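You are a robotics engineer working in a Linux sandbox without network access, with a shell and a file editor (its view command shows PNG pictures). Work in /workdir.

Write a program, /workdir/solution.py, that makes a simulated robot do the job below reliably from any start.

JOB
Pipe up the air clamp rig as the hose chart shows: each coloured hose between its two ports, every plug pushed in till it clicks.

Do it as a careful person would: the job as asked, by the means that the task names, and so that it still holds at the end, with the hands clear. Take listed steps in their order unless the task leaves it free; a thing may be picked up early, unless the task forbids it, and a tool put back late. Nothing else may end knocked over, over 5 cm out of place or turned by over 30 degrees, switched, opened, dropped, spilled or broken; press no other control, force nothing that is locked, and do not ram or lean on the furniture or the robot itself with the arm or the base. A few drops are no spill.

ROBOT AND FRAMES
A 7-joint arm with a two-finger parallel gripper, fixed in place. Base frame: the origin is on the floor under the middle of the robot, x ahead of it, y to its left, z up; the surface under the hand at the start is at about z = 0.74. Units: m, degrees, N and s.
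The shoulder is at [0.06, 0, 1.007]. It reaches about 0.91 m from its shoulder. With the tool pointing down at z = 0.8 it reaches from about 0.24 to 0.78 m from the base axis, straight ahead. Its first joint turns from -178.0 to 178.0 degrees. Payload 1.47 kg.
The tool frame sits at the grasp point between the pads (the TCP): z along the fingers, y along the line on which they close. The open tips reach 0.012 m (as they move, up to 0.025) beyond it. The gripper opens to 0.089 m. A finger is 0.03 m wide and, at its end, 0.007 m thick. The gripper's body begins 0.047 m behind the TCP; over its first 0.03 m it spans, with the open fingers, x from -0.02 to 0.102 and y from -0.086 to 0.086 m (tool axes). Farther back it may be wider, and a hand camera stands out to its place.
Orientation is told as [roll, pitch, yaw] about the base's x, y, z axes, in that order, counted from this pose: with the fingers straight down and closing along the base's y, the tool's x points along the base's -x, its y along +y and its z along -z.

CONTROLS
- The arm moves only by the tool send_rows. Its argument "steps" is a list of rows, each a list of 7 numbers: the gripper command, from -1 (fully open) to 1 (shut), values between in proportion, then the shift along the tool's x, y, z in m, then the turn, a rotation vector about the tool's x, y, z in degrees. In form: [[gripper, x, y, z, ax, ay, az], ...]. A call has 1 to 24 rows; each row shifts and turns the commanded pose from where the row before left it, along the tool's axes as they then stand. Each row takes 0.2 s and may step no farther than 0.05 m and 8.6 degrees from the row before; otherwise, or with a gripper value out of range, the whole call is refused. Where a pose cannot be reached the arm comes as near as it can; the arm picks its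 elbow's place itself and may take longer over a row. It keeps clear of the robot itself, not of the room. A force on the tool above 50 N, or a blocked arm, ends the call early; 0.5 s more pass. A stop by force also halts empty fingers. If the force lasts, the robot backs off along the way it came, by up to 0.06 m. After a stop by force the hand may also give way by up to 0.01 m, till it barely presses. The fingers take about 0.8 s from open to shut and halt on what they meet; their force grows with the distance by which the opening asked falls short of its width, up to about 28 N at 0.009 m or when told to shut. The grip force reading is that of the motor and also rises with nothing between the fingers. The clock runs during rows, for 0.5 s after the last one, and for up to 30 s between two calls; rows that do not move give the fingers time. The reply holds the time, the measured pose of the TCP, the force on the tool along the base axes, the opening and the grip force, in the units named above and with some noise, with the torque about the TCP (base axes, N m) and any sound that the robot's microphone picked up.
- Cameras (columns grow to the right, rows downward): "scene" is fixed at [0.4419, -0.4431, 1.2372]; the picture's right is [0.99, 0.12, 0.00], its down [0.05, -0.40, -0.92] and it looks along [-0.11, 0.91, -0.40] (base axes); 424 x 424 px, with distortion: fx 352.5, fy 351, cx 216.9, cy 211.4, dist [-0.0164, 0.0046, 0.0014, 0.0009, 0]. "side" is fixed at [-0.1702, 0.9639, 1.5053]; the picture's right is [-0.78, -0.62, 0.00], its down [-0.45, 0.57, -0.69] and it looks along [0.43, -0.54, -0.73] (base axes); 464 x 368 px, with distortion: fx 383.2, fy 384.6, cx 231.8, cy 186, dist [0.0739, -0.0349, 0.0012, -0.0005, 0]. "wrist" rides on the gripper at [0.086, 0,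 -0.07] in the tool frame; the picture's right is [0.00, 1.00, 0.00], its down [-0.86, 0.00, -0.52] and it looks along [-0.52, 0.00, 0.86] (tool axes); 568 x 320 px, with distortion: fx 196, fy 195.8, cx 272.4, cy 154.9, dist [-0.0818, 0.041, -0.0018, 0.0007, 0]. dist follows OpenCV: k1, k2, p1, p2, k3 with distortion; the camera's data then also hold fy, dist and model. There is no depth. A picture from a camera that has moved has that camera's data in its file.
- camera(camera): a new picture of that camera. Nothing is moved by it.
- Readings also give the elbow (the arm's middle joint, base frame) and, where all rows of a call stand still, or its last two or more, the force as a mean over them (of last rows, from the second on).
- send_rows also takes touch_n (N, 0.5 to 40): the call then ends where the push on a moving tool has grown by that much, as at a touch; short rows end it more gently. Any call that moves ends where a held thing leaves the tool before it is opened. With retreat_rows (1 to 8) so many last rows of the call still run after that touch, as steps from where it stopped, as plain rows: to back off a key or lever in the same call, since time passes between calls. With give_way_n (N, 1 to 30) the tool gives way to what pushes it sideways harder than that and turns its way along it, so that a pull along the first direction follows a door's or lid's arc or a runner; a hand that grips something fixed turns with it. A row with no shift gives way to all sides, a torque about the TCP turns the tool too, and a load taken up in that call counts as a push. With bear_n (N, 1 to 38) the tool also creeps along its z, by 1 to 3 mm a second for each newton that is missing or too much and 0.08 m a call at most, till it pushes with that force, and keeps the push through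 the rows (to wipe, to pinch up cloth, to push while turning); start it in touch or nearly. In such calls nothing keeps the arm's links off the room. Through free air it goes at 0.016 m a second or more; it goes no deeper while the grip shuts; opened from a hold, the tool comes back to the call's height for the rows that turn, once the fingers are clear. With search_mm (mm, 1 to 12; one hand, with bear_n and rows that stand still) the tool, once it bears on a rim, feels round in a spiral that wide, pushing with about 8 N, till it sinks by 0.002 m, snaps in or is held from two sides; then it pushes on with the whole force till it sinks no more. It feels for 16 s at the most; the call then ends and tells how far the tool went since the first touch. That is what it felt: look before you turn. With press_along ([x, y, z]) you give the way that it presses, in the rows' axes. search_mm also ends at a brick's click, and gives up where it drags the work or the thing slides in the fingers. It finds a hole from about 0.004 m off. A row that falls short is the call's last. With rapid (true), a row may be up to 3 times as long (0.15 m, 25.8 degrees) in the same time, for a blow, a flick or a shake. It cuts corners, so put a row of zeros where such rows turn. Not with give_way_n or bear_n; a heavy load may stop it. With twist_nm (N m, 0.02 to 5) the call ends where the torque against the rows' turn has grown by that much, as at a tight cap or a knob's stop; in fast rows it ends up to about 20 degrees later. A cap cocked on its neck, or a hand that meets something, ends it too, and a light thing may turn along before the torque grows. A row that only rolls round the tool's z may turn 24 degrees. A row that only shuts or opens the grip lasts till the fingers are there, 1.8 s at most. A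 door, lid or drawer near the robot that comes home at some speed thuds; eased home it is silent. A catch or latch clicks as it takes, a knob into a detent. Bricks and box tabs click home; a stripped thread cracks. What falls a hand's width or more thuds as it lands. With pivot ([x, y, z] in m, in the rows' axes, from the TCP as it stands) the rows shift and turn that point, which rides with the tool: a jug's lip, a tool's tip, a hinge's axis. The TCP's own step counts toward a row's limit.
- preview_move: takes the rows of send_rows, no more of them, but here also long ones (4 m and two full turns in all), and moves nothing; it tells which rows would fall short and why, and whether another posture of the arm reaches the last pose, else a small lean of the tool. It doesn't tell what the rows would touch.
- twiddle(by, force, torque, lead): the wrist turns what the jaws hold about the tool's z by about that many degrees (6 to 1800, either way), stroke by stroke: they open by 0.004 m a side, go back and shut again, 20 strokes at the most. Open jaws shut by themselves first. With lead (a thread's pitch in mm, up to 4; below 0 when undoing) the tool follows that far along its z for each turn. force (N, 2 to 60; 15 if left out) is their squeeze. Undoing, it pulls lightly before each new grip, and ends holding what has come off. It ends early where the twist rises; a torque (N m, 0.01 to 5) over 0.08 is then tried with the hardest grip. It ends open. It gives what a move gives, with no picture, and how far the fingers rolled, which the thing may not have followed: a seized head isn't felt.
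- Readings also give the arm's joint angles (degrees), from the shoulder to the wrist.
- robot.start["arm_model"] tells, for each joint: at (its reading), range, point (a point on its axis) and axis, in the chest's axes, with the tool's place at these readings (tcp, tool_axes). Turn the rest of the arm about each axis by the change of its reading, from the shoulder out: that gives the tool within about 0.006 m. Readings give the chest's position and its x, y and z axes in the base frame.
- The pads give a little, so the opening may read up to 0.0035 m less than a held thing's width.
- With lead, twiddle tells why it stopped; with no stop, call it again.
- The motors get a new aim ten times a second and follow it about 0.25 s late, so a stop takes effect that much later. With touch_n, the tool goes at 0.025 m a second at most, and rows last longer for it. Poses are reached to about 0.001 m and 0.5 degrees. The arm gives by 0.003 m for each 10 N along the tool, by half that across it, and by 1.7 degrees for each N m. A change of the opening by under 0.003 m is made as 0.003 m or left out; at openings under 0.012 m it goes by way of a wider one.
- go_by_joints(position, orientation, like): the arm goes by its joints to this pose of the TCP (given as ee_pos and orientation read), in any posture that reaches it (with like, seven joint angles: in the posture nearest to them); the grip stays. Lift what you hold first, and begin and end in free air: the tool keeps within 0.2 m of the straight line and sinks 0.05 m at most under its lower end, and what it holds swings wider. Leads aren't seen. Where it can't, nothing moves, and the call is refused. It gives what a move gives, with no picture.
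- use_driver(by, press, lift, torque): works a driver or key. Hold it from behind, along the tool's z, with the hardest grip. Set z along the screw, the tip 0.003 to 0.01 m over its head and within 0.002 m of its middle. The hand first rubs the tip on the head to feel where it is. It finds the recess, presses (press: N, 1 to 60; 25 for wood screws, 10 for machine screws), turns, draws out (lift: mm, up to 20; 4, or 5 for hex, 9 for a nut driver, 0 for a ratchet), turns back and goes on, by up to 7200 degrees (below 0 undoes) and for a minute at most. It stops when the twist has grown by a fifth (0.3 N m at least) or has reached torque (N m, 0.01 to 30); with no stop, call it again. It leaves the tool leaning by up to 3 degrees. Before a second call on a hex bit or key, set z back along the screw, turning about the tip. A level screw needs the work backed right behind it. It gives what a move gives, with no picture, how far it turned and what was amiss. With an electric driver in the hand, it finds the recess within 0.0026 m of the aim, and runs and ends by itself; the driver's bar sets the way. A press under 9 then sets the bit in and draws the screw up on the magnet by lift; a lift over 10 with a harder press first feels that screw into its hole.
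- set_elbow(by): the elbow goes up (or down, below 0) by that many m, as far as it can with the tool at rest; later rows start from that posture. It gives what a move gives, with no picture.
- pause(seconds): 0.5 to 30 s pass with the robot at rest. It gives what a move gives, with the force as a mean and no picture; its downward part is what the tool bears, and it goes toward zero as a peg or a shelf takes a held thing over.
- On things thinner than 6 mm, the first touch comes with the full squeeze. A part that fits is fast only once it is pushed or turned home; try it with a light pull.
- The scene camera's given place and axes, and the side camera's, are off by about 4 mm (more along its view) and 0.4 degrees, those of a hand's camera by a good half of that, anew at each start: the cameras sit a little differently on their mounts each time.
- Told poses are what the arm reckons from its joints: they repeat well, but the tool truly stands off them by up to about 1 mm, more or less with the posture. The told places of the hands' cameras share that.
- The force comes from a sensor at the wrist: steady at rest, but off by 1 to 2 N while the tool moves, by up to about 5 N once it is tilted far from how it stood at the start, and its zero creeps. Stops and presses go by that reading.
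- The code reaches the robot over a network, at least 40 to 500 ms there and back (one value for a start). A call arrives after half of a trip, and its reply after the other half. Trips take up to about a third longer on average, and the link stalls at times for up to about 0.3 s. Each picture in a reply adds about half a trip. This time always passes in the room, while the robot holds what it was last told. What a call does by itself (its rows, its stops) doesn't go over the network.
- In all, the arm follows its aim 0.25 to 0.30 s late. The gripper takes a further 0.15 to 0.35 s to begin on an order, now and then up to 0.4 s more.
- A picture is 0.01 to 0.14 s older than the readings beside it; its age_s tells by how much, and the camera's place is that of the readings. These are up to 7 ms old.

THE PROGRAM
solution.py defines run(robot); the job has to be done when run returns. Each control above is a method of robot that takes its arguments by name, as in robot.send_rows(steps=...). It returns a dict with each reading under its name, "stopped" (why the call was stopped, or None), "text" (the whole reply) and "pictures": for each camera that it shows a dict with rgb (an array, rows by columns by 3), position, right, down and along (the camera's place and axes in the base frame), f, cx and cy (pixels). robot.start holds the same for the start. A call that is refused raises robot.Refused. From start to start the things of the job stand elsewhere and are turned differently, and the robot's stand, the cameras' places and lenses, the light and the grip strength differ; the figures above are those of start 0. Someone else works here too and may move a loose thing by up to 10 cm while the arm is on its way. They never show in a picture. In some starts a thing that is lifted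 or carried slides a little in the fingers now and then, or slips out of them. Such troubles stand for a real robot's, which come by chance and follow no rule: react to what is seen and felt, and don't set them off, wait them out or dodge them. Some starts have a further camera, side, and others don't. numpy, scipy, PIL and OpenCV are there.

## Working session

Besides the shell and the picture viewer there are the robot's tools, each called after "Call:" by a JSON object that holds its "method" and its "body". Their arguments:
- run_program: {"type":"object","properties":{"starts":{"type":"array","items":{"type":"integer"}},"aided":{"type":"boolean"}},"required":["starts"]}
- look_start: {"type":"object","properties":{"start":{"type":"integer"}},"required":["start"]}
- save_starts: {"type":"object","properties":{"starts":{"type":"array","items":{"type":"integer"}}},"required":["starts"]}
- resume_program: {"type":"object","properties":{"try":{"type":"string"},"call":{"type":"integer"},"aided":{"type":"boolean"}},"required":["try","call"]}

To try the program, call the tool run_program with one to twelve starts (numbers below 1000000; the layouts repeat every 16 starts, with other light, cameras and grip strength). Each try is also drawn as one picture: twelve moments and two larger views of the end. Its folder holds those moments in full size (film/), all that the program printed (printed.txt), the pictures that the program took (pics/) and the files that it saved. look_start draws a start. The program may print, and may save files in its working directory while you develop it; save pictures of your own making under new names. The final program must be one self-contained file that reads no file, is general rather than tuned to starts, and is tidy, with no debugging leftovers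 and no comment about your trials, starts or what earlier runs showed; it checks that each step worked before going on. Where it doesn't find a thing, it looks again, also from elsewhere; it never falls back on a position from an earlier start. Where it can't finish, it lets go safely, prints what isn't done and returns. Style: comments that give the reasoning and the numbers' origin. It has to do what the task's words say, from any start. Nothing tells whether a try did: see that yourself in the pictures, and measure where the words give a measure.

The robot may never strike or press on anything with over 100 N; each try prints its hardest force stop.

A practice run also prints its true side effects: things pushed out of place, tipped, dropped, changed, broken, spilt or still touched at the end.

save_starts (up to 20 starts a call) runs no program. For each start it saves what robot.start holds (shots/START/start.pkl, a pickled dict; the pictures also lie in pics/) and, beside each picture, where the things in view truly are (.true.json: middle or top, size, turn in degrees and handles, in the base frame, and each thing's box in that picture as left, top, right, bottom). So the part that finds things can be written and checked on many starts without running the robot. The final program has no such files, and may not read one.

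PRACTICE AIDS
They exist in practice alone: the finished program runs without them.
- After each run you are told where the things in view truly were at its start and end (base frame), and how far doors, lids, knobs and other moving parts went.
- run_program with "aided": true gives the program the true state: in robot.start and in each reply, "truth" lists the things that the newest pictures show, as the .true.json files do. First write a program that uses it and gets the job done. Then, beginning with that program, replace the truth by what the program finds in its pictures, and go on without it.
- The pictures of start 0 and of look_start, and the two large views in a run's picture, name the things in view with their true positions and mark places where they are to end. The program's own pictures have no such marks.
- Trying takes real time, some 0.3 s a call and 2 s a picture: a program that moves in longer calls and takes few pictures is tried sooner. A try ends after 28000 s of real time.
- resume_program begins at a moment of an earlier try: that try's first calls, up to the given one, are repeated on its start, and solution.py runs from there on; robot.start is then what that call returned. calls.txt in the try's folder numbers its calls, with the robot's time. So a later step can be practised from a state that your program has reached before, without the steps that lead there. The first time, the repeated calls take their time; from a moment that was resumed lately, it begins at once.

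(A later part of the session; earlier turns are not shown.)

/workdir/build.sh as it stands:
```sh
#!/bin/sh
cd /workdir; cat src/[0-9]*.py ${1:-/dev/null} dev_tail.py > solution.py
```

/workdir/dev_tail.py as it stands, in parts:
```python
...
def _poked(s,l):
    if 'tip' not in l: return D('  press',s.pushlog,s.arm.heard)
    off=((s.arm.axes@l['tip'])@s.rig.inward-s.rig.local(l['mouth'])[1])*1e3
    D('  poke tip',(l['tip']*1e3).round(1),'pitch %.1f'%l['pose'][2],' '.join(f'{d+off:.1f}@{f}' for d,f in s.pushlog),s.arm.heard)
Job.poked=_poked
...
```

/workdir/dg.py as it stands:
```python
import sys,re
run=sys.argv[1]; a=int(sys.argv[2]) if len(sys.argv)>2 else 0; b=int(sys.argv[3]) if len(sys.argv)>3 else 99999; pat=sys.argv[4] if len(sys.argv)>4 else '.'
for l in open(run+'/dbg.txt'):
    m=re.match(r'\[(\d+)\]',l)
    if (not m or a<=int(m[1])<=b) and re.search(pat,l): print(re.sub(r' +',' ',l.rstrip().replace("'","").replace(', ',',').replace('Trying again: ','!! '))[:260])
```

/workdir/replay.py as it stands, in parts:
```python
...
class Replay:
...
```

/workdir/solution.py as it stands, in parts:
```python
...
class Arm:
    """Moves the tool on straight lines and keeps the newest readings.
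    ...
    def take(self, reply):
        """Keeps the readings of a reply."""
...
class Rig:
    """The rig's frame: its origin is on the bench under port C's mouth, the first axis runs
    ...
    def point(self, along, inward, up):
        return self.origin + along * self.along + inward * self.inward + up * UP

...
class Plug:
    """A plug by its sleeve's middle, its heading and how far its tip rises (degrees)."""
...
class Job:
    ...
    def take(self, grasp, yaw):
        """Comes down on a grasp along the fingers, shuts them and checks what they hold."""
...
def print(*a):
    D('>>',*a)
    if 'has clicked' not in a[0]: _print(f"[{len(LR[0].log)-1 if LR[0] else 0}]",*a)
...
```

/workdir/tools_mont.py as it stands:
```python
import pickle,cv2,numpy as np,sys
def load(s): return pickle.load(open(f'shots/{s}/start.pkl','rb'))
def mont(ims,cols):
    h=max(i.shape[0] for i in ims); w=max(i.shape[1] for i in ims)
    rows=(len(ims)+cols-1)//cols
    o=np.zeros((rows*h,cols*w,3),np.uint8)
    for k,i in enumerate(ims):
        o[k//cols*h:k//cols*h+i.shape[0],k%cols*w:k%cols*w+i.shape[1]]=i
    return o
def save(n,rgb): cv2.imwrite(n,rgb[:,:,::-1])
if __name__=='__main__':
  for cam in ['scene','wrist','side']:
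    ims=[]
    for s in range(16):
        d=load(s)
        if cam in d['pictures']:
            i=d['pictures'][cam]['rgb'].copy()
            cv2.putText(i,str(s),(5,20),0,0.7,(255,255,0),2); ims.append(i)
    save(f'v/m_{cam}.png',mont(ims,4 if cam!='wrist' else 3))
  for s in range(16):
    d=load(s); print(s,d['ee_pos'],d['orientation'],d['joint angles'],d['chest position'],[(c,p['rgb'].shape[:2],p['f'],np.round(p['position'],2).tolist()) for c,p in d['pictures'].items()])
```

View /workdir/start0/pics/000_scene.png

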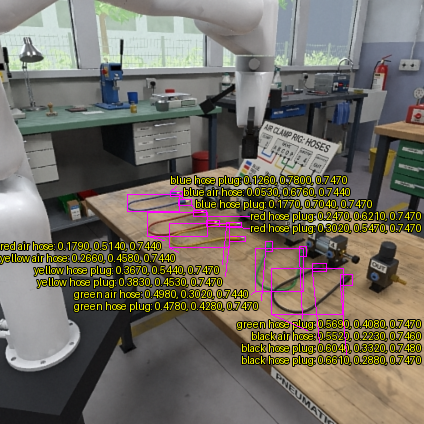

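```bash
cd /workdir && cat lay.py; python lay.py; ls runs/013_start2; python dg.py runs/013_start2 0 700 'SURVEY|DRAW|PIPE|>>' | cut -c1-220 | head -70
```

```text
import json,glob,numpy as np,cv2
import solution as S
from sc import COL
from tools_mont import *
rig=S.Rig(0.4495,0.5053,0.74,45); ims=[]; sc=0.42
chart="red blue blue red yellow green black green yellow black".split()
for s in range(16):
    things={}
    for f in glob.glob(f'/workdir/shots/{s}/**/*.true.json',recursive=True):
        t=json.load(open(f)); t=t['things'] if isinstance(t,dict) else t
        for x in t: things[(x['name'],tuple(x['centre']))]=x
    im=np.full((int(450*sc),int(1000*sc),3),225,np.uint8); px=lambda p:(int((p[0]*1e3+480)*sc),int((80-p[1]*1e3)*sc))
    for b in S.RIG_BOXES: cv2.rectangle(im,px((b[0],b[2])),px((b[1],b[3])),(150,150,150),-1)
    for k,u in enumerate(S.PORT_ALONG): cv2.circle(im,px((u,0.02)),3,COL[chart[k]],-1)
    cv2.line(im,px((-1,-.31)),px((1,-.31)),(100,100,100))
    for c in S.COLOURS:
        ps=[x for x in things.values() if x['name']==c+' hose plug']
        for x in ps:
            p=np.array(x['centre']); a=S.heading(x['yaw']+90)
            cv2.line(im,px(rig.local(p-0.02*a)),px(rig.local(p+0.02*a)),COL[c],4); cv2.line(im,px(rig.local(p-0.15*a)),px(rig.local(p)),COL[c],1)
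        if len(ps)==2:
            m=sum(np.array(x['centre']) for x in ps)/2-0.15*a; r=S.heading(x['yaw'])
            cv2.polylines(im,[np.array([px(rig.local(m+0.046*(np.cos(t)*r-np.sin(t)*a))) for t in np.linspace(0,np.pi,12)])],False,COL[c])
    cv2.putText(im,str(s),(5,15),0,0.5,(0,0,0),1); ims.append(im)
save('v/a.png',mont(ims,4))
calls.txt
dbg.txt
ev.pkl
film
film.png
log.pkl
pics
printed.txt
solution.py
[49] SURVEY t=70 mem=618 cpu=7 blue [-336,-8,7] y36 r-0 | blue [-411,-61,7] y36 r1 | red [-233,-32,7] y8 r1 | red [-142,-19,7] y7 r1 | yellow [165,-43,6] y13 r-1 | yellow [84,-66,6] y10 r0 | green [135,-122,7] y-14 r0 | 
[49] PIPE red [-233,-32,7] y8 r1 -> CLAMP 1 [1.0,0.0,15.0]
[77] >> The red hose has clicked into CLAMP 1.
[100] SURVEY t=150 mem=773 cpu=15 blue [-336,-8,7] y36 r1 | blue [-411,-61,7] y36 r1 | red [-178,-58,7] y-19 r-0 | yellow [165,-44,6] y13 r-0 | yellow [84,-67,6] y10 r1 | green [135,-122,7] y-13 r0 | green [224,-138,7] y
[100] PIPE red [-178,-58,7] y-19 r-0 -> VALVE B [0.0,0.0,0.0]
[128] >> The red hose has clicked into VALVE B.
[151] SURVEY t=231 mem=792 cpu=21 blue [-336,-8,7] y36 r1 | blue [-411,-61,7] y36 r2 | yellow [165,-44,6] y13 r-1 | yellow [84,-66,6] y10 r0 | green [136,-122,7] y-14 r0 | green [224,-138,7] y-12 r-1 | black [192,-108,8]
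[151] PIPE blue [-411,-61,7] y36 r2 -> CLAMP 2 [0.1,0.0,0.0]
[179] >> The blue hose has clicked into CLAMP 2.
[205] SURVEY t=321 mem=795 cpu=27 blue [-209,-30,8] y34 r1 | yellow [84,-66,7] y10 r1 | yellow [165,-44,7] y13 r-0 | green [136,-122,7] y-14 r0 | green [224,-137,7] y-12 r-0 | black [192,-108,8] y13 r-4 | black [301,-83,
[205] PIPE yellow [165,-44,7] y13 r-0 -> EJECTOR 4 [0.5,-1.0,0.0]
[235] >> The yellow hose has clicked into EJECTOR 4.
[258] SURVEY t=409 mem=800 cpu=34 blue [-209,-30,7] y34 r1 | yellow [91,-66,7] y21 r-5 | green [136,-121,7] y-12 r-0 | green [224,-137,7] y-12 r-0 | black [192,-107,9] y13 r-3 | black [301,-83,8] y2 r1 MISSING []
[258] PIPE yellow [91,-66,7] y21 r-5 -> VALVE C [1.0,-1.0,15.0]
[287] >> The yellow hose has clicked into VALVE C.
[312] SURVEY t=494 mem=800 cpu=39 blue [-209,-30,7] y34 r1 | green [224,-137,7] y-12 r0 | green [136,-121,7] y-13 r0 | black [192,-107,9] y13 r-3 | black [301,-83,8] y2 r1 MISSING []
[312] PIPE green [224,-137,7] y-12 r0 -> EJECTOR 3 [0.1,-1.0,0.0]
[323] >> !! something is under the fingers.
[348] SURVEY t=546 mem=813 cpu=45 blue [-209,-29,7] y34 r1 | green [136,-121,7] y-13 r-0 | green [224,-137,7] y-12 r0 | black [301,-83,8] y2 r1 | black [190,-106,8] y10 r-1 MISSING []
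[348] PIPE black [301,-83,8] y2 r1 -> REGULATOR OUT [0.0,-1.0,0.0]
[376] >> The black hose has clicked into REGULATOR OUT.
[402] SURVEY t=626 mem=815 cpu=50 blue [-209,-29,7] y34 r1 | green [224,-137,7] y-11 r-2 | green [136,-121,7] y-13 r0 | black [168,-122,10] y47 r-8 MISSING []
[402] PIPE green [136,-121,7] y-13 r0 -> VALVE D [0.7,0.0,0.0]
[433] >> The green hose has clicked into VALVE D.
[457] SURVEY t=718 mem=815 cpu=57 blue [-209,-30,7] y34 r1 | green [236,-132,7] y-51 r0 | black [161,-113,9] y54 r-10 MISSING []
[457] PIPE black [161,-113,9] y54 r-10 -> VALVE P [0.8,-1.0,0.0]
[487] >> The black hose has clicked into VALVE P.
[511] SURVEY t=806 mem=815 cpu=63 blue [-209,-30,7] y34 r1 | green [236,-132,7] y-53 r0 MISSING []
[511] PIPE green [236,-132,7] y-53 r0 -> EJECTOR 3 [1.5,0.0,-15.0]
[524] >> !! something is under the fingers.
[551] SURVEY t=870 mem=815 cpu=68 blue [-209,-30,8] y34 r1 | green [236,-131,7] y-53 r0 MISSING []
[551] PIPE green [236,-131,7] y-53 r0 -> EJECTOR 3 [1.0,0.0,-15.0]
[561] >> !! something is under the fingers.
[584] SURVEY t=918 mem=815 cpu=74 blue [-209,-30,7] y34 r1 | green [236,-131,7] y-54 r0 MISSING []
[584] DRAW [-176,-80,26] y31 ro0 p0 gap18 bite2.4 [ 19. -29. 0.] 0 -1
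[617] SURVEY t=978 mem=815 cpu=80 blue [-162,-24,7] y8 r0 | green [236,-131,7] y-54 r-0 MISSING []
[617] PIPE blue [-162,-24,7] y8 r0 -> VALVE A [0.5,0.0,0.0]
[648] >> The blue hose has clicked into VALVE A.
[671] SURVEY t=1066 mem=815 cpu=85 green [236,-131,7] y-54 r1 MISSING []
[671] DRAW [144,-199,26] y-53 ro0 p0 gap18 bite2.4 [-43. -79. 0.] 0 0
```

View /workdir/v/a.png

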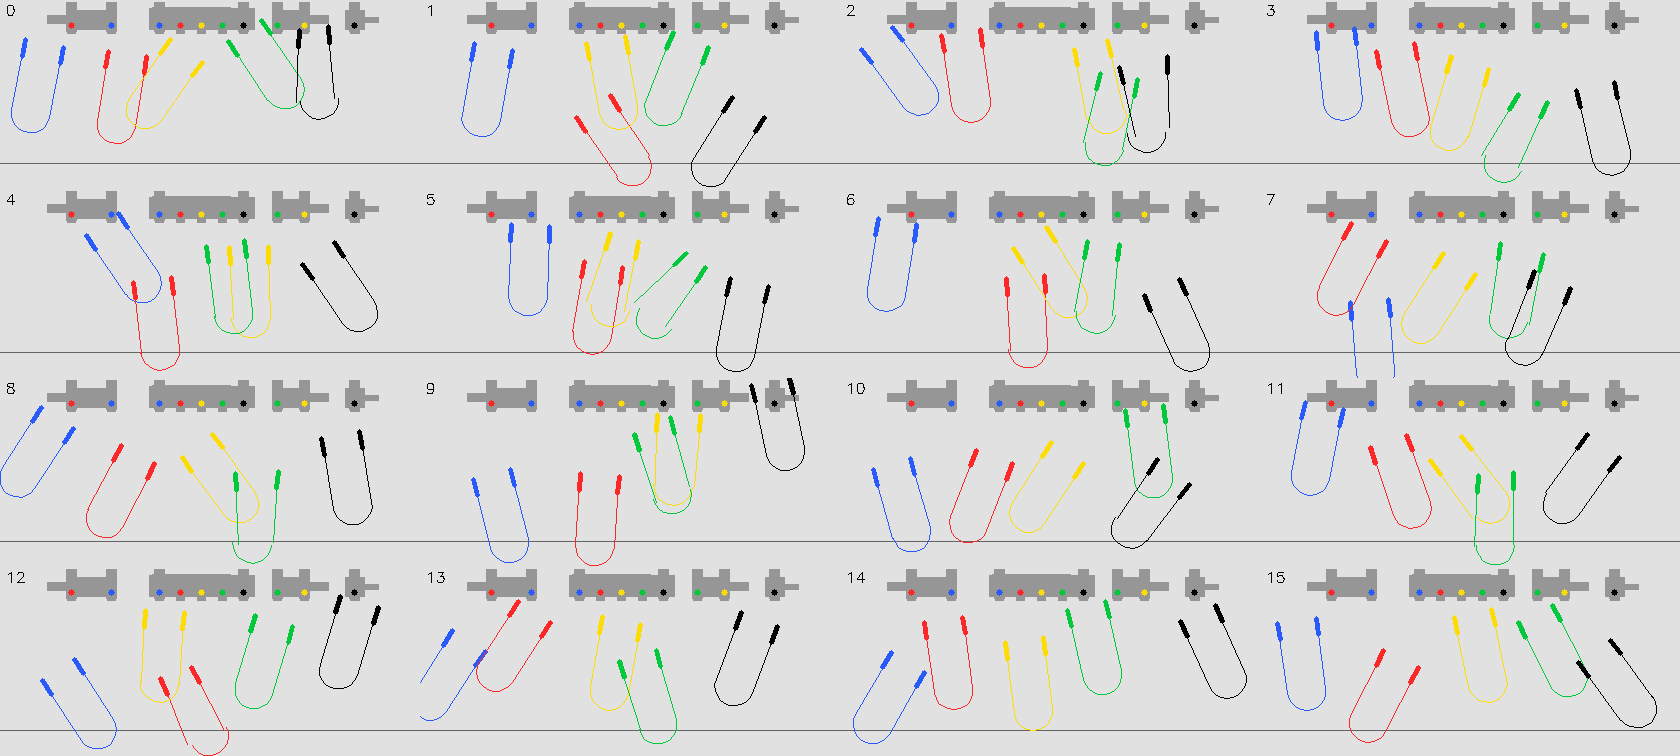

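```bash
cd /workdir && ./build.sh && python dg.py runs/013_start2 660 900 'SURVEY|DRAW|PIPE|>>' | cut -c1-200 | head -12; python sc.py 013_start2:312 013_start2:511 013_start2:720 013_start2:790
```

```text
[671] SURVEY t=1066 mem=815 cpu=85 green [236,-131,7] y-54 r1 MISSING []
[671] DRAW [144,-199,26] y-53 ro0 p0 gap18 bite2.4 [-43. -79. 0.] 0 0
[701] SURVEY t=1118 mem=820 cpu=90 MISSING [green]
[723] SURVEY t=1152 mem=820 cpu=96 MISSING [green]
[723] DRAW [45,-86,46] y-14 ro0 p0 gap18 bite9.0 [ -7. -60. 0.] 0 0
[730] >> !! the hose has caught on something.
[755] SURVEY t=1203 mem=820 cpu=100 MISSING [green]
[777] SURVEY t=1236 mem=820 cpu=107 MISSING [green]
[777] DRAW [23,-147,43] y-30 ro0 p0 gap18 bite9.0 [-15. -58. 0.] 0 0
[784] >> !! the hose has caught on something.
[807] SURVEY t=1288 mem=820 cpu=111 MISSING [green]
[829] SURVEY t=1320 mem=820 cpu=118 MISSING [green]
```

View /workdir/v/a.png

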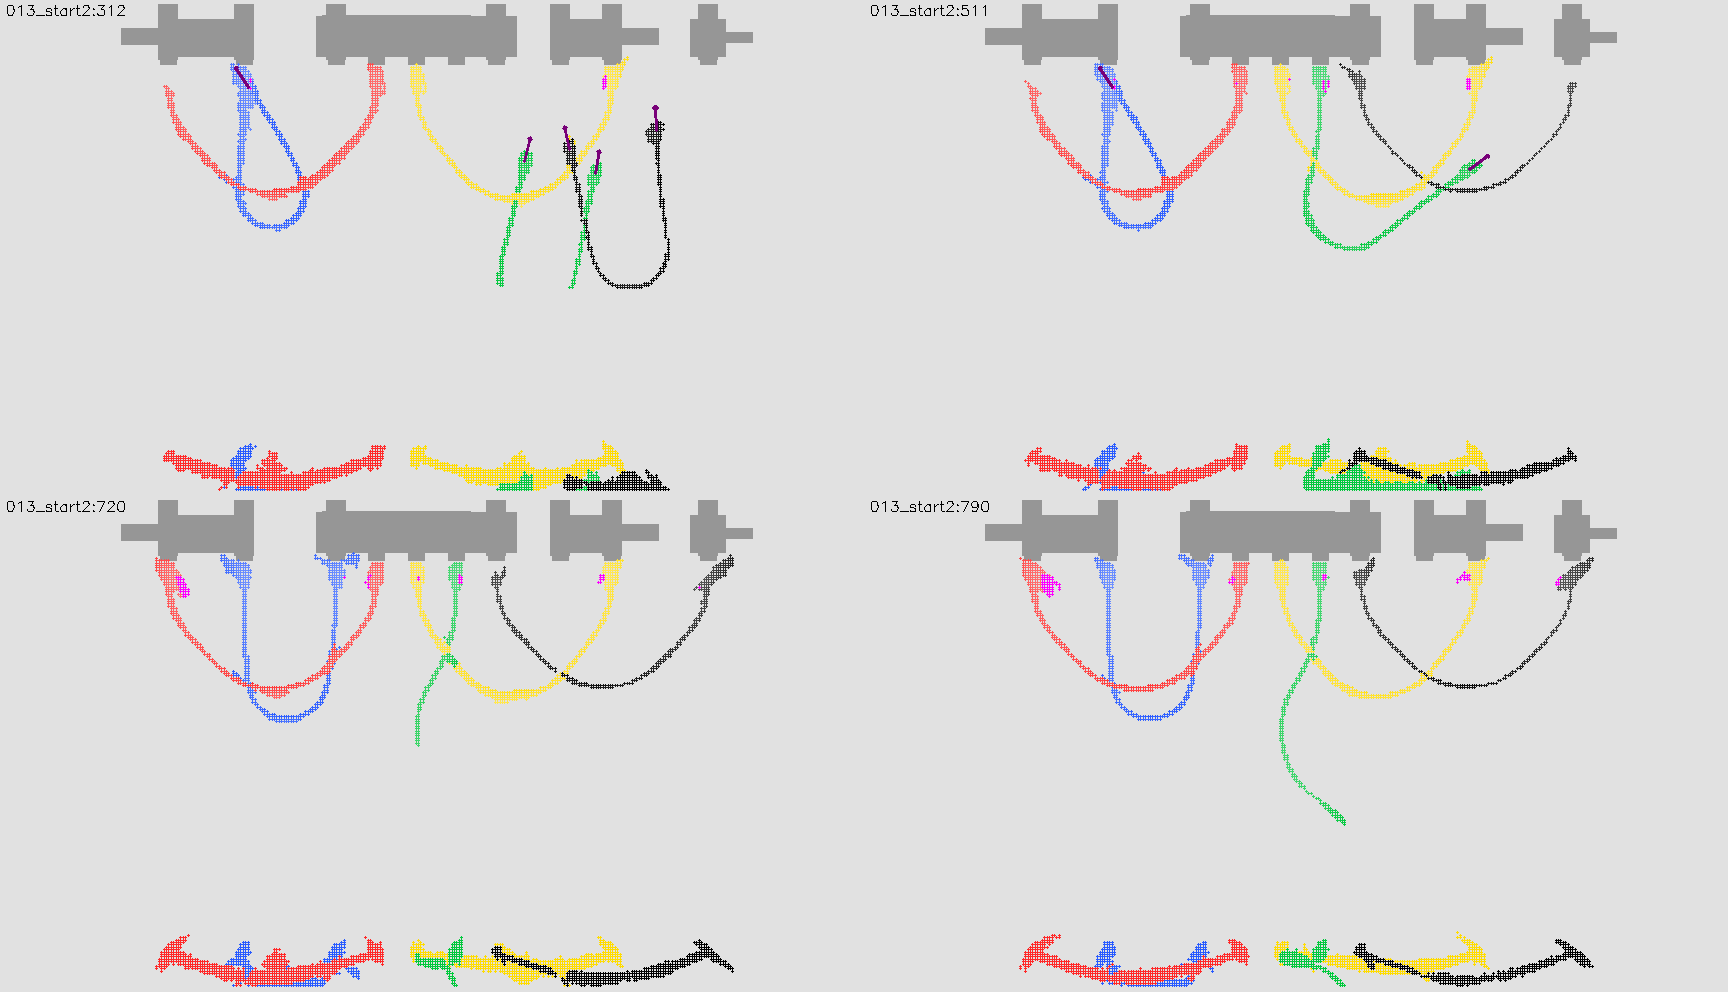

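View /workdir/runs/013_start2/film.png

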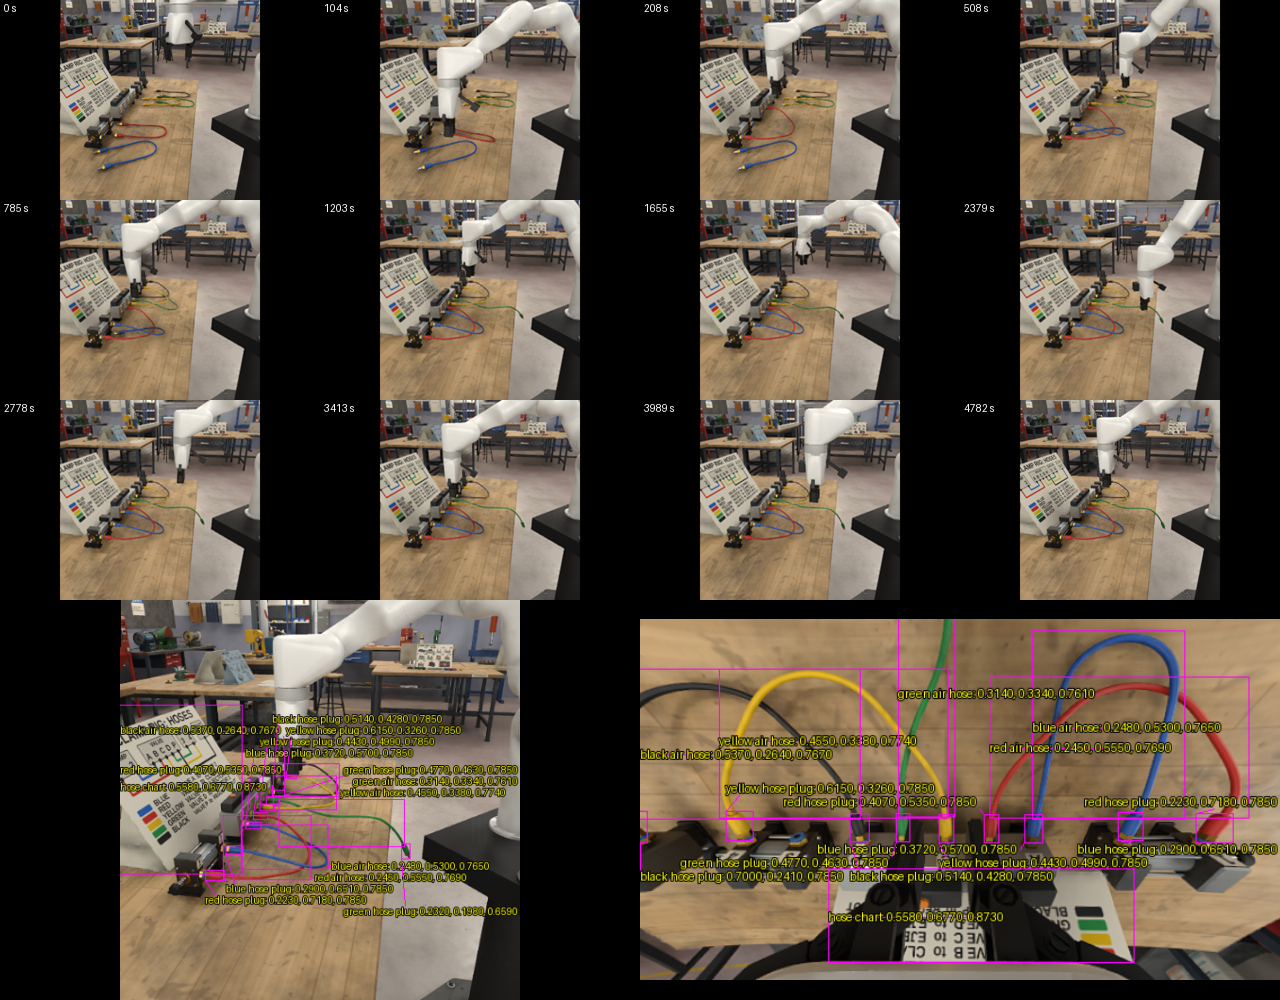

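```bash
cd /workdir && cat replay.py && for r in runs/011* runs/012* runs/013*; do echo $r; python dg.py $r 0 9999 'hold|poke|bore' | sed -e 's/poke tip/   p/' | cut -c1-150 | grep -v bore; done | head -150 | tail -95
```

```text
import pickle,glob,cv2,numpy as np,json
def read_log(run):
    log=pickle.load(open(f'{run}/log.pkl','rb'))
    fs=sorted(glob.glob(f'{run}/pics/*.png'),key=lambda f:int(f.split('/')[-1].split('_')[0]))
    later=[f for f in fs if not f.split('/')[-1].startswith('000_')]
    rd=lambda f:np.ascontiguousarray(cv2.imread(f)[:,:,::-1])
    for name,k,r in log:
        for c,p in r.get('pictures',{}).items():
            if name=='start':
                g=[f for f in fs if f.endswith(f'000_{c}.png')]
                if g: p['rgb']=rd(g[0])
            else:
                f=later.pop(0); assert c in f,(f,c); p['rgb']=rd(f); p['file']=f
    return log
class Diverged(BaseException): pass
class Replay:
    class Refused(Exception): pass
    def __init__(s,run,tol=2e-3):
        s.log=read_log(run); s.start=s.log[0][2]; s.i=0; s.tol=tol
    def __getattr__(s,name):
        def call(**k):
            s.i+=1
            if s.i>=len(s.log): raise Diverged('end of log')
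            n,kk,r=s.log[s.i]
            if n!=name: raise Diverged(f'call {s.i}: {name} vs {n}')
            if 'refused' in r: raise s.Refused(r['refused'])
            return r
        return call
def views(S,run,mount=None):
    """all wrist views of a try as (call index, View)"""
    R=Replay(run); arm=S.Arm(R); out=[]
    for i,(n,k,r) in enumerate(R.log[1:],1):
        if 'ee_pos' in r: arm.take(r)
        if 'wrist' in r.get('pictures',{}): out.append((i,S.View(r['pictures']['wrist'],arm,np.zeros(6) if mount is None else mount)))
    return out
def calib(run):
    l=[x for x in open(f'{run}/printed.txt') if x.startswith('fine')][0]
    v=[float(x) for x in l[4:].replace('[',' ').replace(']',' ').split()]
    return v[:4],np.array(v[4:10])/1e3
[721] hold True [-5.5 0.1 18.9] rise -0.4 len 8.0 TRUE [-4.8 1. 19.4] 0
[729]    p [-35.9 0.1 19.1] pitch -0.4 3.4@4 6.7@4 7.7@8 8.8@13 9.7@17 13.8@13 snap
[824] >> Not finished: no hold is to be had on the remaining hoses. Still to be plugged: CLAMP 1.
runs/013_start0
[70] hold True [-5.3 -0.1 18.6] rise 0.4 len 8.5 TRUE [-5.2 0.1 19.8] 0
[78]    p [-35.8 -0.1 18.4] pitch 0.4 2.8@5 5.8@5 7.0@8 8.1@14 8.9@18 12.7@14 snap
[123] hold True [-5.8 -0.1 18.4] rise 0.1 len 8.5 TRUE [-5.8 0.5 20.2] 0
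[131]    p [-36.3 -0.1 18.4] pitch 0.1 3.2@5 6.1@5 7.5@10 8.6@14 9.4@19 13.5@17 snap
[176] hold True [-3.9 0. 22.8] rise 8.8 len 13.0 TRUE [-6.2 0.2 23. ] -10
[181]    p [-34. 0. 18.1] pitch 6.0 0.7@8 0.8@15 1.2@20
[197]    p [-34.4 -0. 18.5] pitch 6.0 3.1@3 5.5@3 8.3@5 8.4@11 8.8@19 9.1@25 9.2@28 9.5@34 11.8@34 16.7@35 17.8@38 18.5@43
[213]    p [-34.4 -0. 18.6] pitch 6.0 5.7@0 8.8@0 11.3@0 14.0@1 16.6@2 17.6@7 17.9@15 18.0@19 18.2@26 18.6@32 18.8@36 22.0@37
[264] hold True [-6. 0.1 17.1] rise -0.0 len 9.0 TRUE [-5.5 0.5 18.7] 0
[273]    p [-36.5 0.1 17.5] pitch -0.0 2.8@6 3.8@9 7.0@9 7.8@14 8.7@20 9.9@24 13.4@21 snap
[317] hold True [-5.9 0. 15. ] rise -2.5 len 7.0 TRUE [-8.8 0.1 19.6] 0
[322]    p [-36.3 0. 16.3] pitch -2.5 0.7@11 3.8@10 4.0@16
[332]    p [-36.3 0. 16.3] pitch -2.5 3.8@-1 3.8@10 4.0@17 4.7@23 5.5@26 6.6@30 7.4@34 11.6@29 snap
[379] hold True [-5.3 0.3 18. ] rise -0.3 len 8.5 TRUE [-5.8 0.6 19.9] 0
[383]    p [-35.8 0.3 18.2] pitch -0.3 -1.3@12 -1.2@21
[394]    p [-37.1 0.2 18.9] pitch -0.3 3.2@5 4.2@8 7.6@9 8.3@15 9.0@19 9.9@23 13.9@19 snap
[442] hold True [-6.1 0.4 18. ] rise -0.5 len 8.5 TRUE [-4.6 0.5 18.4] 0
[451]    p [-36.6 0.4 18.3] pitch -0.5 3.2@4 4.7@9 7.7@7 9.0@14 9.7@19 10.4@23 14.5@19 snap
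[498] hold True [-5.6 -0.2 18.7] rise 0.9 len 9.0 TRUE [-4.8 -0. 20. ] 0
[507]    p [-36.1 -0.2 18.3] pitch 0.9 3.0@5 5.9@6 7.1@9 8.1@13 8.8@17 9.3@22 13.7@20 snap
[549] hold True [-6. -0.2 17.5] rise -1.4 len 7.5 TRUE [-5.1 0.3 19.5] 1
[559]    p [-36.4 -0.2 18.2] pitch -1.4 2.8@5 3.9@9 7.0@8 7.6@13 8.7@19 9.2@23 9.9@28 14.1@22 snap
[601] hold True [-5.3 -0. 19.9] rise 2.3 len 21.5 TRUE [-5. 0.1 21.2] -3
[606]    p [-35.2 -0. 21.6] pitch 2.3 3.2@8 4.1@9 4.2@18
[616]    p [-35.2 -0. 21.6] pitch 2.3 3.7@0 3.8@9 3.9@19 4.2@25 4.7@30 7.9@26 8.2@32 14.0@23 snap
[812] hold True [-5.7 -0.1 17.4] rise -3.0 len 8.0 TRUE [-4.5 -0.3 17.7] -3
[820]    p [-36.1 -0.1 19. ] pitch -3.0 3.0@5 5.9@6 7.5@8 8.4@13 9.2@18 12.9@16 snap
runs/013_start14
[74] hold True [-5.5 0.1 19. ] rise 1.6 len 9.5 TRUE [-6.4 0.9 19. ] 1
[83]    p [-36. 0.1 18.2] pitch 1.6 2.6@4 4.0@8 6.9@9 8.0@14 8.5@18 9.0@24 13.4@20 snap
[126] hold True [-5.1 0. 18.2] rise 0.6 len 9.0 TRUE [-5.6 1.1 17.2] 0
[134]    p [-35.6 0. 17.8] pitch 0.6 3.1@4 4.5@8 7.7@8 8.4@13 9.4@19 13.8@16 snap
[179] hold True [-4.9 -0.1 19.1] rise -1.2 len 8.5 TRUE [-6.8 1.2 19.3] 0
[189]    p [-35.4 -0.1 19.8] pitch -1.2 2.3@5 3.5@9 7.2@9 7.6@13 8.5@18 9.1@23 9.4@27 13.9@23 snap
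[235] hold True [-5.8 -0.1 18. ] rise 5.0 len 11.0 TRUE [-6.3 1. 18. ] 3
[244]    p [-36.1 -0.1 15.4] pitch 5.0 2.9@4 6.6@5 7.3@9 8.3@15 8.7@20 9.3@26 13.6@21 snap
[288] hold True [-6.1 -0. 17.9] rise 0.5 len 8.5 TRUE [-6.9 0.6 17.8] 0
[297]    p [-36.6 -0. 17.7] pitch 0.5 2.8@5 4.4@9 7.3@8 8.0@14 8.8@19 9.4@23 13.6@19 snap
[341] hold True [-6.3 0.1 18.2] rise 5.1 len 11.0 TRUE [-7.9 1.6 17.2] 0
[344]    p [-36.7 0. 15.7] pitch 5.1 -0.9@15
[356]    p [-38.5 0.1 16.6] pitch 5.1 3.8@4 5.0@8 7.4@8 7.6@17 7.8@21 10.3@22 11.3@25 15.1@21 snap
[403] hold True [-4.8 0. 18.9] rise 1.7 len 9.0 TRUE [-5.1 1.5 18.7] 1
[414]    p [-35.2 0. 18. ] pitch 1.7 2.4@7 3.4@10 6.2@9 7.3@15 7.9@19 7.9@24 8.2@28 9.4@32 13.5@27 snap
[456] hold True [-5.6 -0.2 18.2] rise 0.1 len 8.5 TRUE [-6.4 0.9 17.5] 1
[465]    p [-36.1 -0.2 18.1] pitch 0.1 2.9@4 4.1@9 7.1@9 7.8@13 8.8@18 9.9@23 13.8@20 snap
[508] hold True [-4.5 -0.1 18.7] rise 0.7 len 9.5 TRUE [-5.1 1.4 18.4] 0
[517]    p [-35. -0.1 18.3] pitch 0.7 2.6@6 5.0@5 6.5@10 7.2@14 8.1@18 8.7@24 12.0@21 snap
[562] hold True [-5.5 -0.1 18.7] rise 0.8 len 9.5 TRUE [-6. 1.6 18. ] 0
[570]    p [-36. -0.1 18.3] pitch 0.8 3.6@5 5.6@5 7.4@10 8.4@14 9.5@19 13.6@16 snap
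runs/013_start2
[69] hold True [-5.5 0.1 18.5] rise 0.5 len 8.5 TRUE [-5.7 -0.7 18.6] 0
[77]    p [-36. 0.1 18.3] pitch 0.5 3.2@5 6.6@5 7.6@9 8.3@13 9.0@16 13.2@15 snap
[119] hold True [-4.9 -0. 17.7] rise -0.3 len 8.0 TRUE [-5.6 -0.9 18.3] 0
[128]    p [-35.4 -0. 17.9] pitch -0.3 2.6@6 5.8@7 6.9@10 7.4@15 8.2@20 9.2@24 13.4@20 snap
[170] hold True [-4.6 0.3 22.1] rise -8.6 len 21.5 TRUE [-5.9 -0.8 22.2] -10
[179]    p [-34.6 0.3 27.2] pitch -8.6 2.3@5 5.6@4 6.7@9 7.4@13 8.0@17 8.9@22 11.7@21 snap
[226] hold True [-6.5 0. 18. ] rise 0.7 len 8.5 TRUE [-7. -1.2 18.4] 0
[235]    p [-37. 0. 17.7] pitch 0.7 2.6@5 3.9@9 7.2@8 7.6@13 8.3@19 9.0@24 13.5@21 snap
[278] hold True [-6.4 0.1 17.9] rise -2.3 len 7.5 TRUE [-5.9 -0.7 16.9] -3
[287]    p [-36.9 0.1 19.2] pitch -2.3 3.2@4 4.4@7 7.3@8 8.5@13 9.4@17 10.1@22 14.0@18 snap
[367] hold True [-5.3 0.3 17.8] rise 2.6 len 10.0 TRUE [-6. -0.4 18.4] 0
[376]    p [-35.8 0.3 16.6] pitch 2.6 2.6@4 5.8@5 6.7@10 7.3@15 7.9@21 8.1@25 12.9@19 snap
[425] hold True [-10.1 0.1 18.5] rise 0.5 len 8.5 TRUE [-10.2 -1.1 18.6] 0
[433]    p [-40.6 0.1 18.3] pitch 0.5 3.0@5 6.2@5 7.0@8 8.2@14 9.0@18 13.2@15 snap
[478] hold True [-5.6 0.2 16.5] rise -6.3 len 20.5 TRUE [-6.6 -0.9 17. ] -7
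[487]    p [-35.5 0.2 21. ] pitch -6.3 2.8@7 5.4@6 6.5@10 7.4@15 8.2@19 8.9@23 12.7@21 snap
[639] hold True [-5.3 0.1 19.9] rise -4.7 len 7.0 TRUE [-5.4 -1.2 20.2] -5
[648]    p [-35.7 0.1 22.4] pitch -4.7 2.7@5 3.8@8 6.7@9 7.4@12 8.5@18 9.3@22 13.2@20 snap
runs/013_start9
[76] hold True [-5.2 0.1 18.7] rise 1.5 len 10.0 TRUE [-5.9 0.1 20.8] 3
[84]    p [-35.6 0.1 17.9] pitch 1.5 2.3@5 5.9@6 6.4@9 7.5@14 8.3@19 12.3@16 snap
[130] hold True [-5. 0.2 20.4] rise -4.7 len 7.0 TRUE [-5.8 0.7 21.3] -5
[139]    p [-35.4 0.2 22.9] pitch -4.7 2.4@5 6.0@5 7.0@10 7.6@16 8.5@20 9.2@24 13.2@20 snap
[181] hold True [-5. 0. 18.5] rise 2.1 len 8.5 TRUE [-6.1 0.2 19.4] 0
[185]    p [-35.5 0. 17.3] pitch 2.1 -0.6@14 -0.3@20
[197]    p [-36.6 0.1 18.2] pitch 2.1 3.5@4 5.0@8 7.4@7 8.2@14 9.0@19 9.1@25 10.5@26 13.7@24 snap
[241] hold True [-4.9 0.1 18.3] rise 1.1 len 9.0 TRUE [-5.7 -0.2 19.3] 0
[245]    p [-35.4 0.1 17.8] pitch 1.1 0.8@13 0.9@17
[256]    p [-35.9 0.2 18.7] pitch 1.1 2.7@2 4.7@7 7.7@6 8.8@11 9.7@17 10.5@22 14.3@19 snap
[299] hold True [-4.9 -0. 19.3] rise 0.4 len 8.5 TRUE [-4.8 -0. 19.8] 0
[308]    p [-35.4 -0. 19.1] pitch 0.4 2.9@4 4.3@9 7.3@8 8.1@14 9.0@19 9.7@22 13.8@18 snap
[357] hold True [-4.7 -0.1 19. ] rise -0.1 len 8.5 TRUE [-4.9 0.3 19.3] -1
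[366]    p [-35.2 -0.1 19. ] pitch -0.1 2.8@4 4.0@8 7.2@8 7.9@13 8.9@19 9.4@24 12.6@22 snap
[515] hold True [-5.3 0. 18.9] rise -0.1 len 8.5 TRUE [-6. 0.8 20.1] 1
[523]    p [-35.8 0. 19. ] pitch -0.1 3.3@4 5.8@5 7.2@7 8.4@13 9.3@17 12.4@15 snap
[608] hold True [-10. -0.1 16. ] rise -1.1 len 7.0 TRUE [-10.6 0.4 16.7] -2
[617]    p [-40.5 -0.1 16.6] pitch -1.1 2.2@6 5.6@6 6.3@10 6.8@13 8.0@18 8.6@22 12.8@17 snap
[728] hold True [-5.6 0.1 18. ] rise 4.7 len 10.5 TRUE [-5.6 0.1 18. ] 3
[737]    p [-35.9 0.1 15.6] pitch 4.7 3.3@5 4.4@9 7.4@9 8.6@14 9.2@19 9.7@24 14.2@21 snap
[781] hold True [-4.8 0. 21.1] rise -0.6 len 8.5 TRUE [-6.1 -0.1 23.1] 2
[791]    p [-35.3 0. 21.4] pitch -0.6 2.5@4 4.0@9 7.2@10 7.8@13 8.7@18 9.4@24 10.2@27 14.1@23 snap
```

```bash
cd /workdir && cat > t11.py <<'E'
import sys,pickle,re,numpy as np,cv2,glob
import solution as S, replay
from tools_mont import *
def truth_at(log,c):
    for n,k,r in reversed(log[:c+1]):
        if 'truth' in r:
            t=r['truth']; t=t['things'] if isinstance(t,dict) else t; out=[]
            for x in t:
                if x['name'].endswith('hose plug'):
                    p=S.Plug(x['name'].split()[0],x['centre'],x['yaw']+90,x['tilt']-90); out.append((p.colour,p.pos-0.0075*p.axis,p.yaw,p.rise))
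            return out
    return []
def collect(run):
    ev=pickle.load(open(run+'/ev.pkl','rb')); mount=ev[0][2]; rig=S.Rig(*ev[0][1])
    R=replay.Replay(run); arm=S.Arm(R); vs=[]; poses={}
    for i,(n,k,r) in enumerate(R.log[1:],1):
        if 'ee_pos' in r: arm.take(r); poses[i]=(arm.pos,arm.axes)
        if 'wrist' in r.get('pictures',{}): vs.append((i,r['pictures']['wrist'],arm.pos,arm.axes,arm.gap))
    out=[]
    for l in open(run+'/dbg.txt'):
        if not l.startswith('['): continue
        c=int(l[1:l.index(']')])
        if '  close' in l:
            m=re.search(r'close (\w+) \[(.*?)\] y(\S+) r(\S+)',l); close=(m[1],rig.point(*(np.array(eval(m[2]))/1e3)),rig.yaw+float(m[3]),float(m[4])); cc=c; cv=[v for v in vs if v[0]<=c][-3:]
        if '  taken' in l: tk=c
        if '  hold' in l:
            out.append(dict(run=run[5:],call=c,close=close,closeviews=cv,taken=poses[tk],views=[v for v in vs if v[0]<=c][-3:],mount=mount,rig=ev[0][1],truth=truth_at(R.log,c),truth0=truth_at(R.log,cc)))
    return out
if __name__=='__main__':
    try: H=pickle.load(open('holds.pkl','rb'))
    except Exception: H=[]
    done={h['run'] for h in H}
    for run in sys.argv[1:]:
        if run[5:] not in done: H+=collect(run)
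    pickle.dump(H,open('holds.pkl','wb')); print(len(H))
E
python t11.py runs/011* runs/012* runs/013*; ls -la holds.pkl; python dg.py runs/009_start14 0 9999 2>&1 | head -5; head -30 runs/009_start14/printed.txt | cut -c1-200
```

```text
72
-rw-r--r-- 1 agent agent 235995814 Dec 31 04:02 holds.pkl
Traceback (most recent call last):
  File "/workdir/dg.py", line 3, in <module>
    for l in open(run+'/dbg.txt'):
             ~~~~^^^^^^^^^^^^^^^^
FileNotFoundError: [Errno 2] No such file or directory: 'runs/009_start14/dbg.txt'
fine [0.4497 0.5046 0.7397] 44.84 [-2.5  0.7 -0.6  0.1  0.2 -0.6] 41 0.15775391483552426
survey 48
== red VALVE B [-185, -59, 7] yaw 8 tilt 90 | other [-276, -72, 7] yaw 8 tilt 90
  plan 0 0 0
close 56 red 1
  down True [-0.6 -0.1  1. ] gap 0.0148 j [63.0, 44.0, 9.0, 89.0, -7.0, 49.0, -159.0]
  lift 0.06 [-187, -59, 66] yaw 8 tilt 93 | other [-279, -72, 8] yaw 8 tilt 90 [-0.17 -0.26 -0.04]
  front [-52, -47, 44] yaw 0 tilt 93 | other [-264, -71, 7] yaw 38 tilt 90 [-0.02  0.01 -0.3 ] j [54.0, 34.0, 4.0, 98.0, -4.0, 48.0, -165.0]
  push 1.8:[0, -1, 0] 3.7:[0, -7, 1] 6.9:[1, -7, 1] 7.1:[1, -11, 2] 8.3:[2, -17, 5] 9.2:[2, -22, 5] 9.8:[2, -26, 6] 10.9:[2, -31, 6] 14.6:[1, -27, 2] snap
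survey 102
== red CLAMP 1 [-259, -70, 7] yaw 41 tilt 90 | other [-51, -10, 44] yaw 0 tilt 92
  plan 38 0 15
close 110 red 0
  down True [-0.1  0.2  0. ] gap 0.0148 j [48.0, 57.0, 41.0, 78.0, -39.0, 59.0, -170.0]
  lift 0.06 [-258, -72, 69] yaw 39 tilt 108 | other [-51, -10, 44] yaw 0 tilt 92 [ 0.06 -0.22 -0.16]
  front [-310, -51, 48] yaw -2 tilt 107 | other [-52, -9, 45] yaw -1 tilt 92 [ 0.3  -0.23 -0.13] j [49.0, 57.0, 41.0, 74.0, -26.0, 52.0, -138.0]
  push 3.5:[0, 0, 0] 4.6:[2, -5, 2] 4.7:[4, -11, 4] 
survey 153
== blue VALVE A [-288, -188, 7] yaw -30 tilt 90 | other [-368, -143, 7] yaw -30 tilt 90
  plan 0 0 0
close 161 blue 1
  down True [-0.1  0.4  0.4] gap 0.0148 j [81.0, 36.0, 6.0, 103.0, -6.0, 42.0, -105.0]
  lift 0.06 [-288, -188, 67] yaw -30 tilt 90 | other [-370, -141, 8] yaw -30 tilt 90 [ 0.14 -0.32 -0.24]
  front [-101, -49, 43] yaw 0 tilt 112 | other [-346, -119, 7] yaw 53 tilt 90 [ 0.03 -0.1  -0.31] j [56.0, 36.0, 8.0, 95.0, -6.0, 50.0, -159.0]
  push 1.3:[0, -4, 0] 2.6:[1, -7, -2] 3.5:[1, -10, -1] 3.7:[2, -17, 1] 
survey 204
== blue CLAMP 2 [-336, -116, 7] yaw 55 tilt 90 | other [-108, -22, 8] yaw -7 tilt 90
  plan 46 0 0
close 212 blue 0
  down True [ 0.8 -0.8 -0.2] gap 0.0148 j [48.0, 67.0, 59.0, 74.0, -58.0, 69.0, -170.0]
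```

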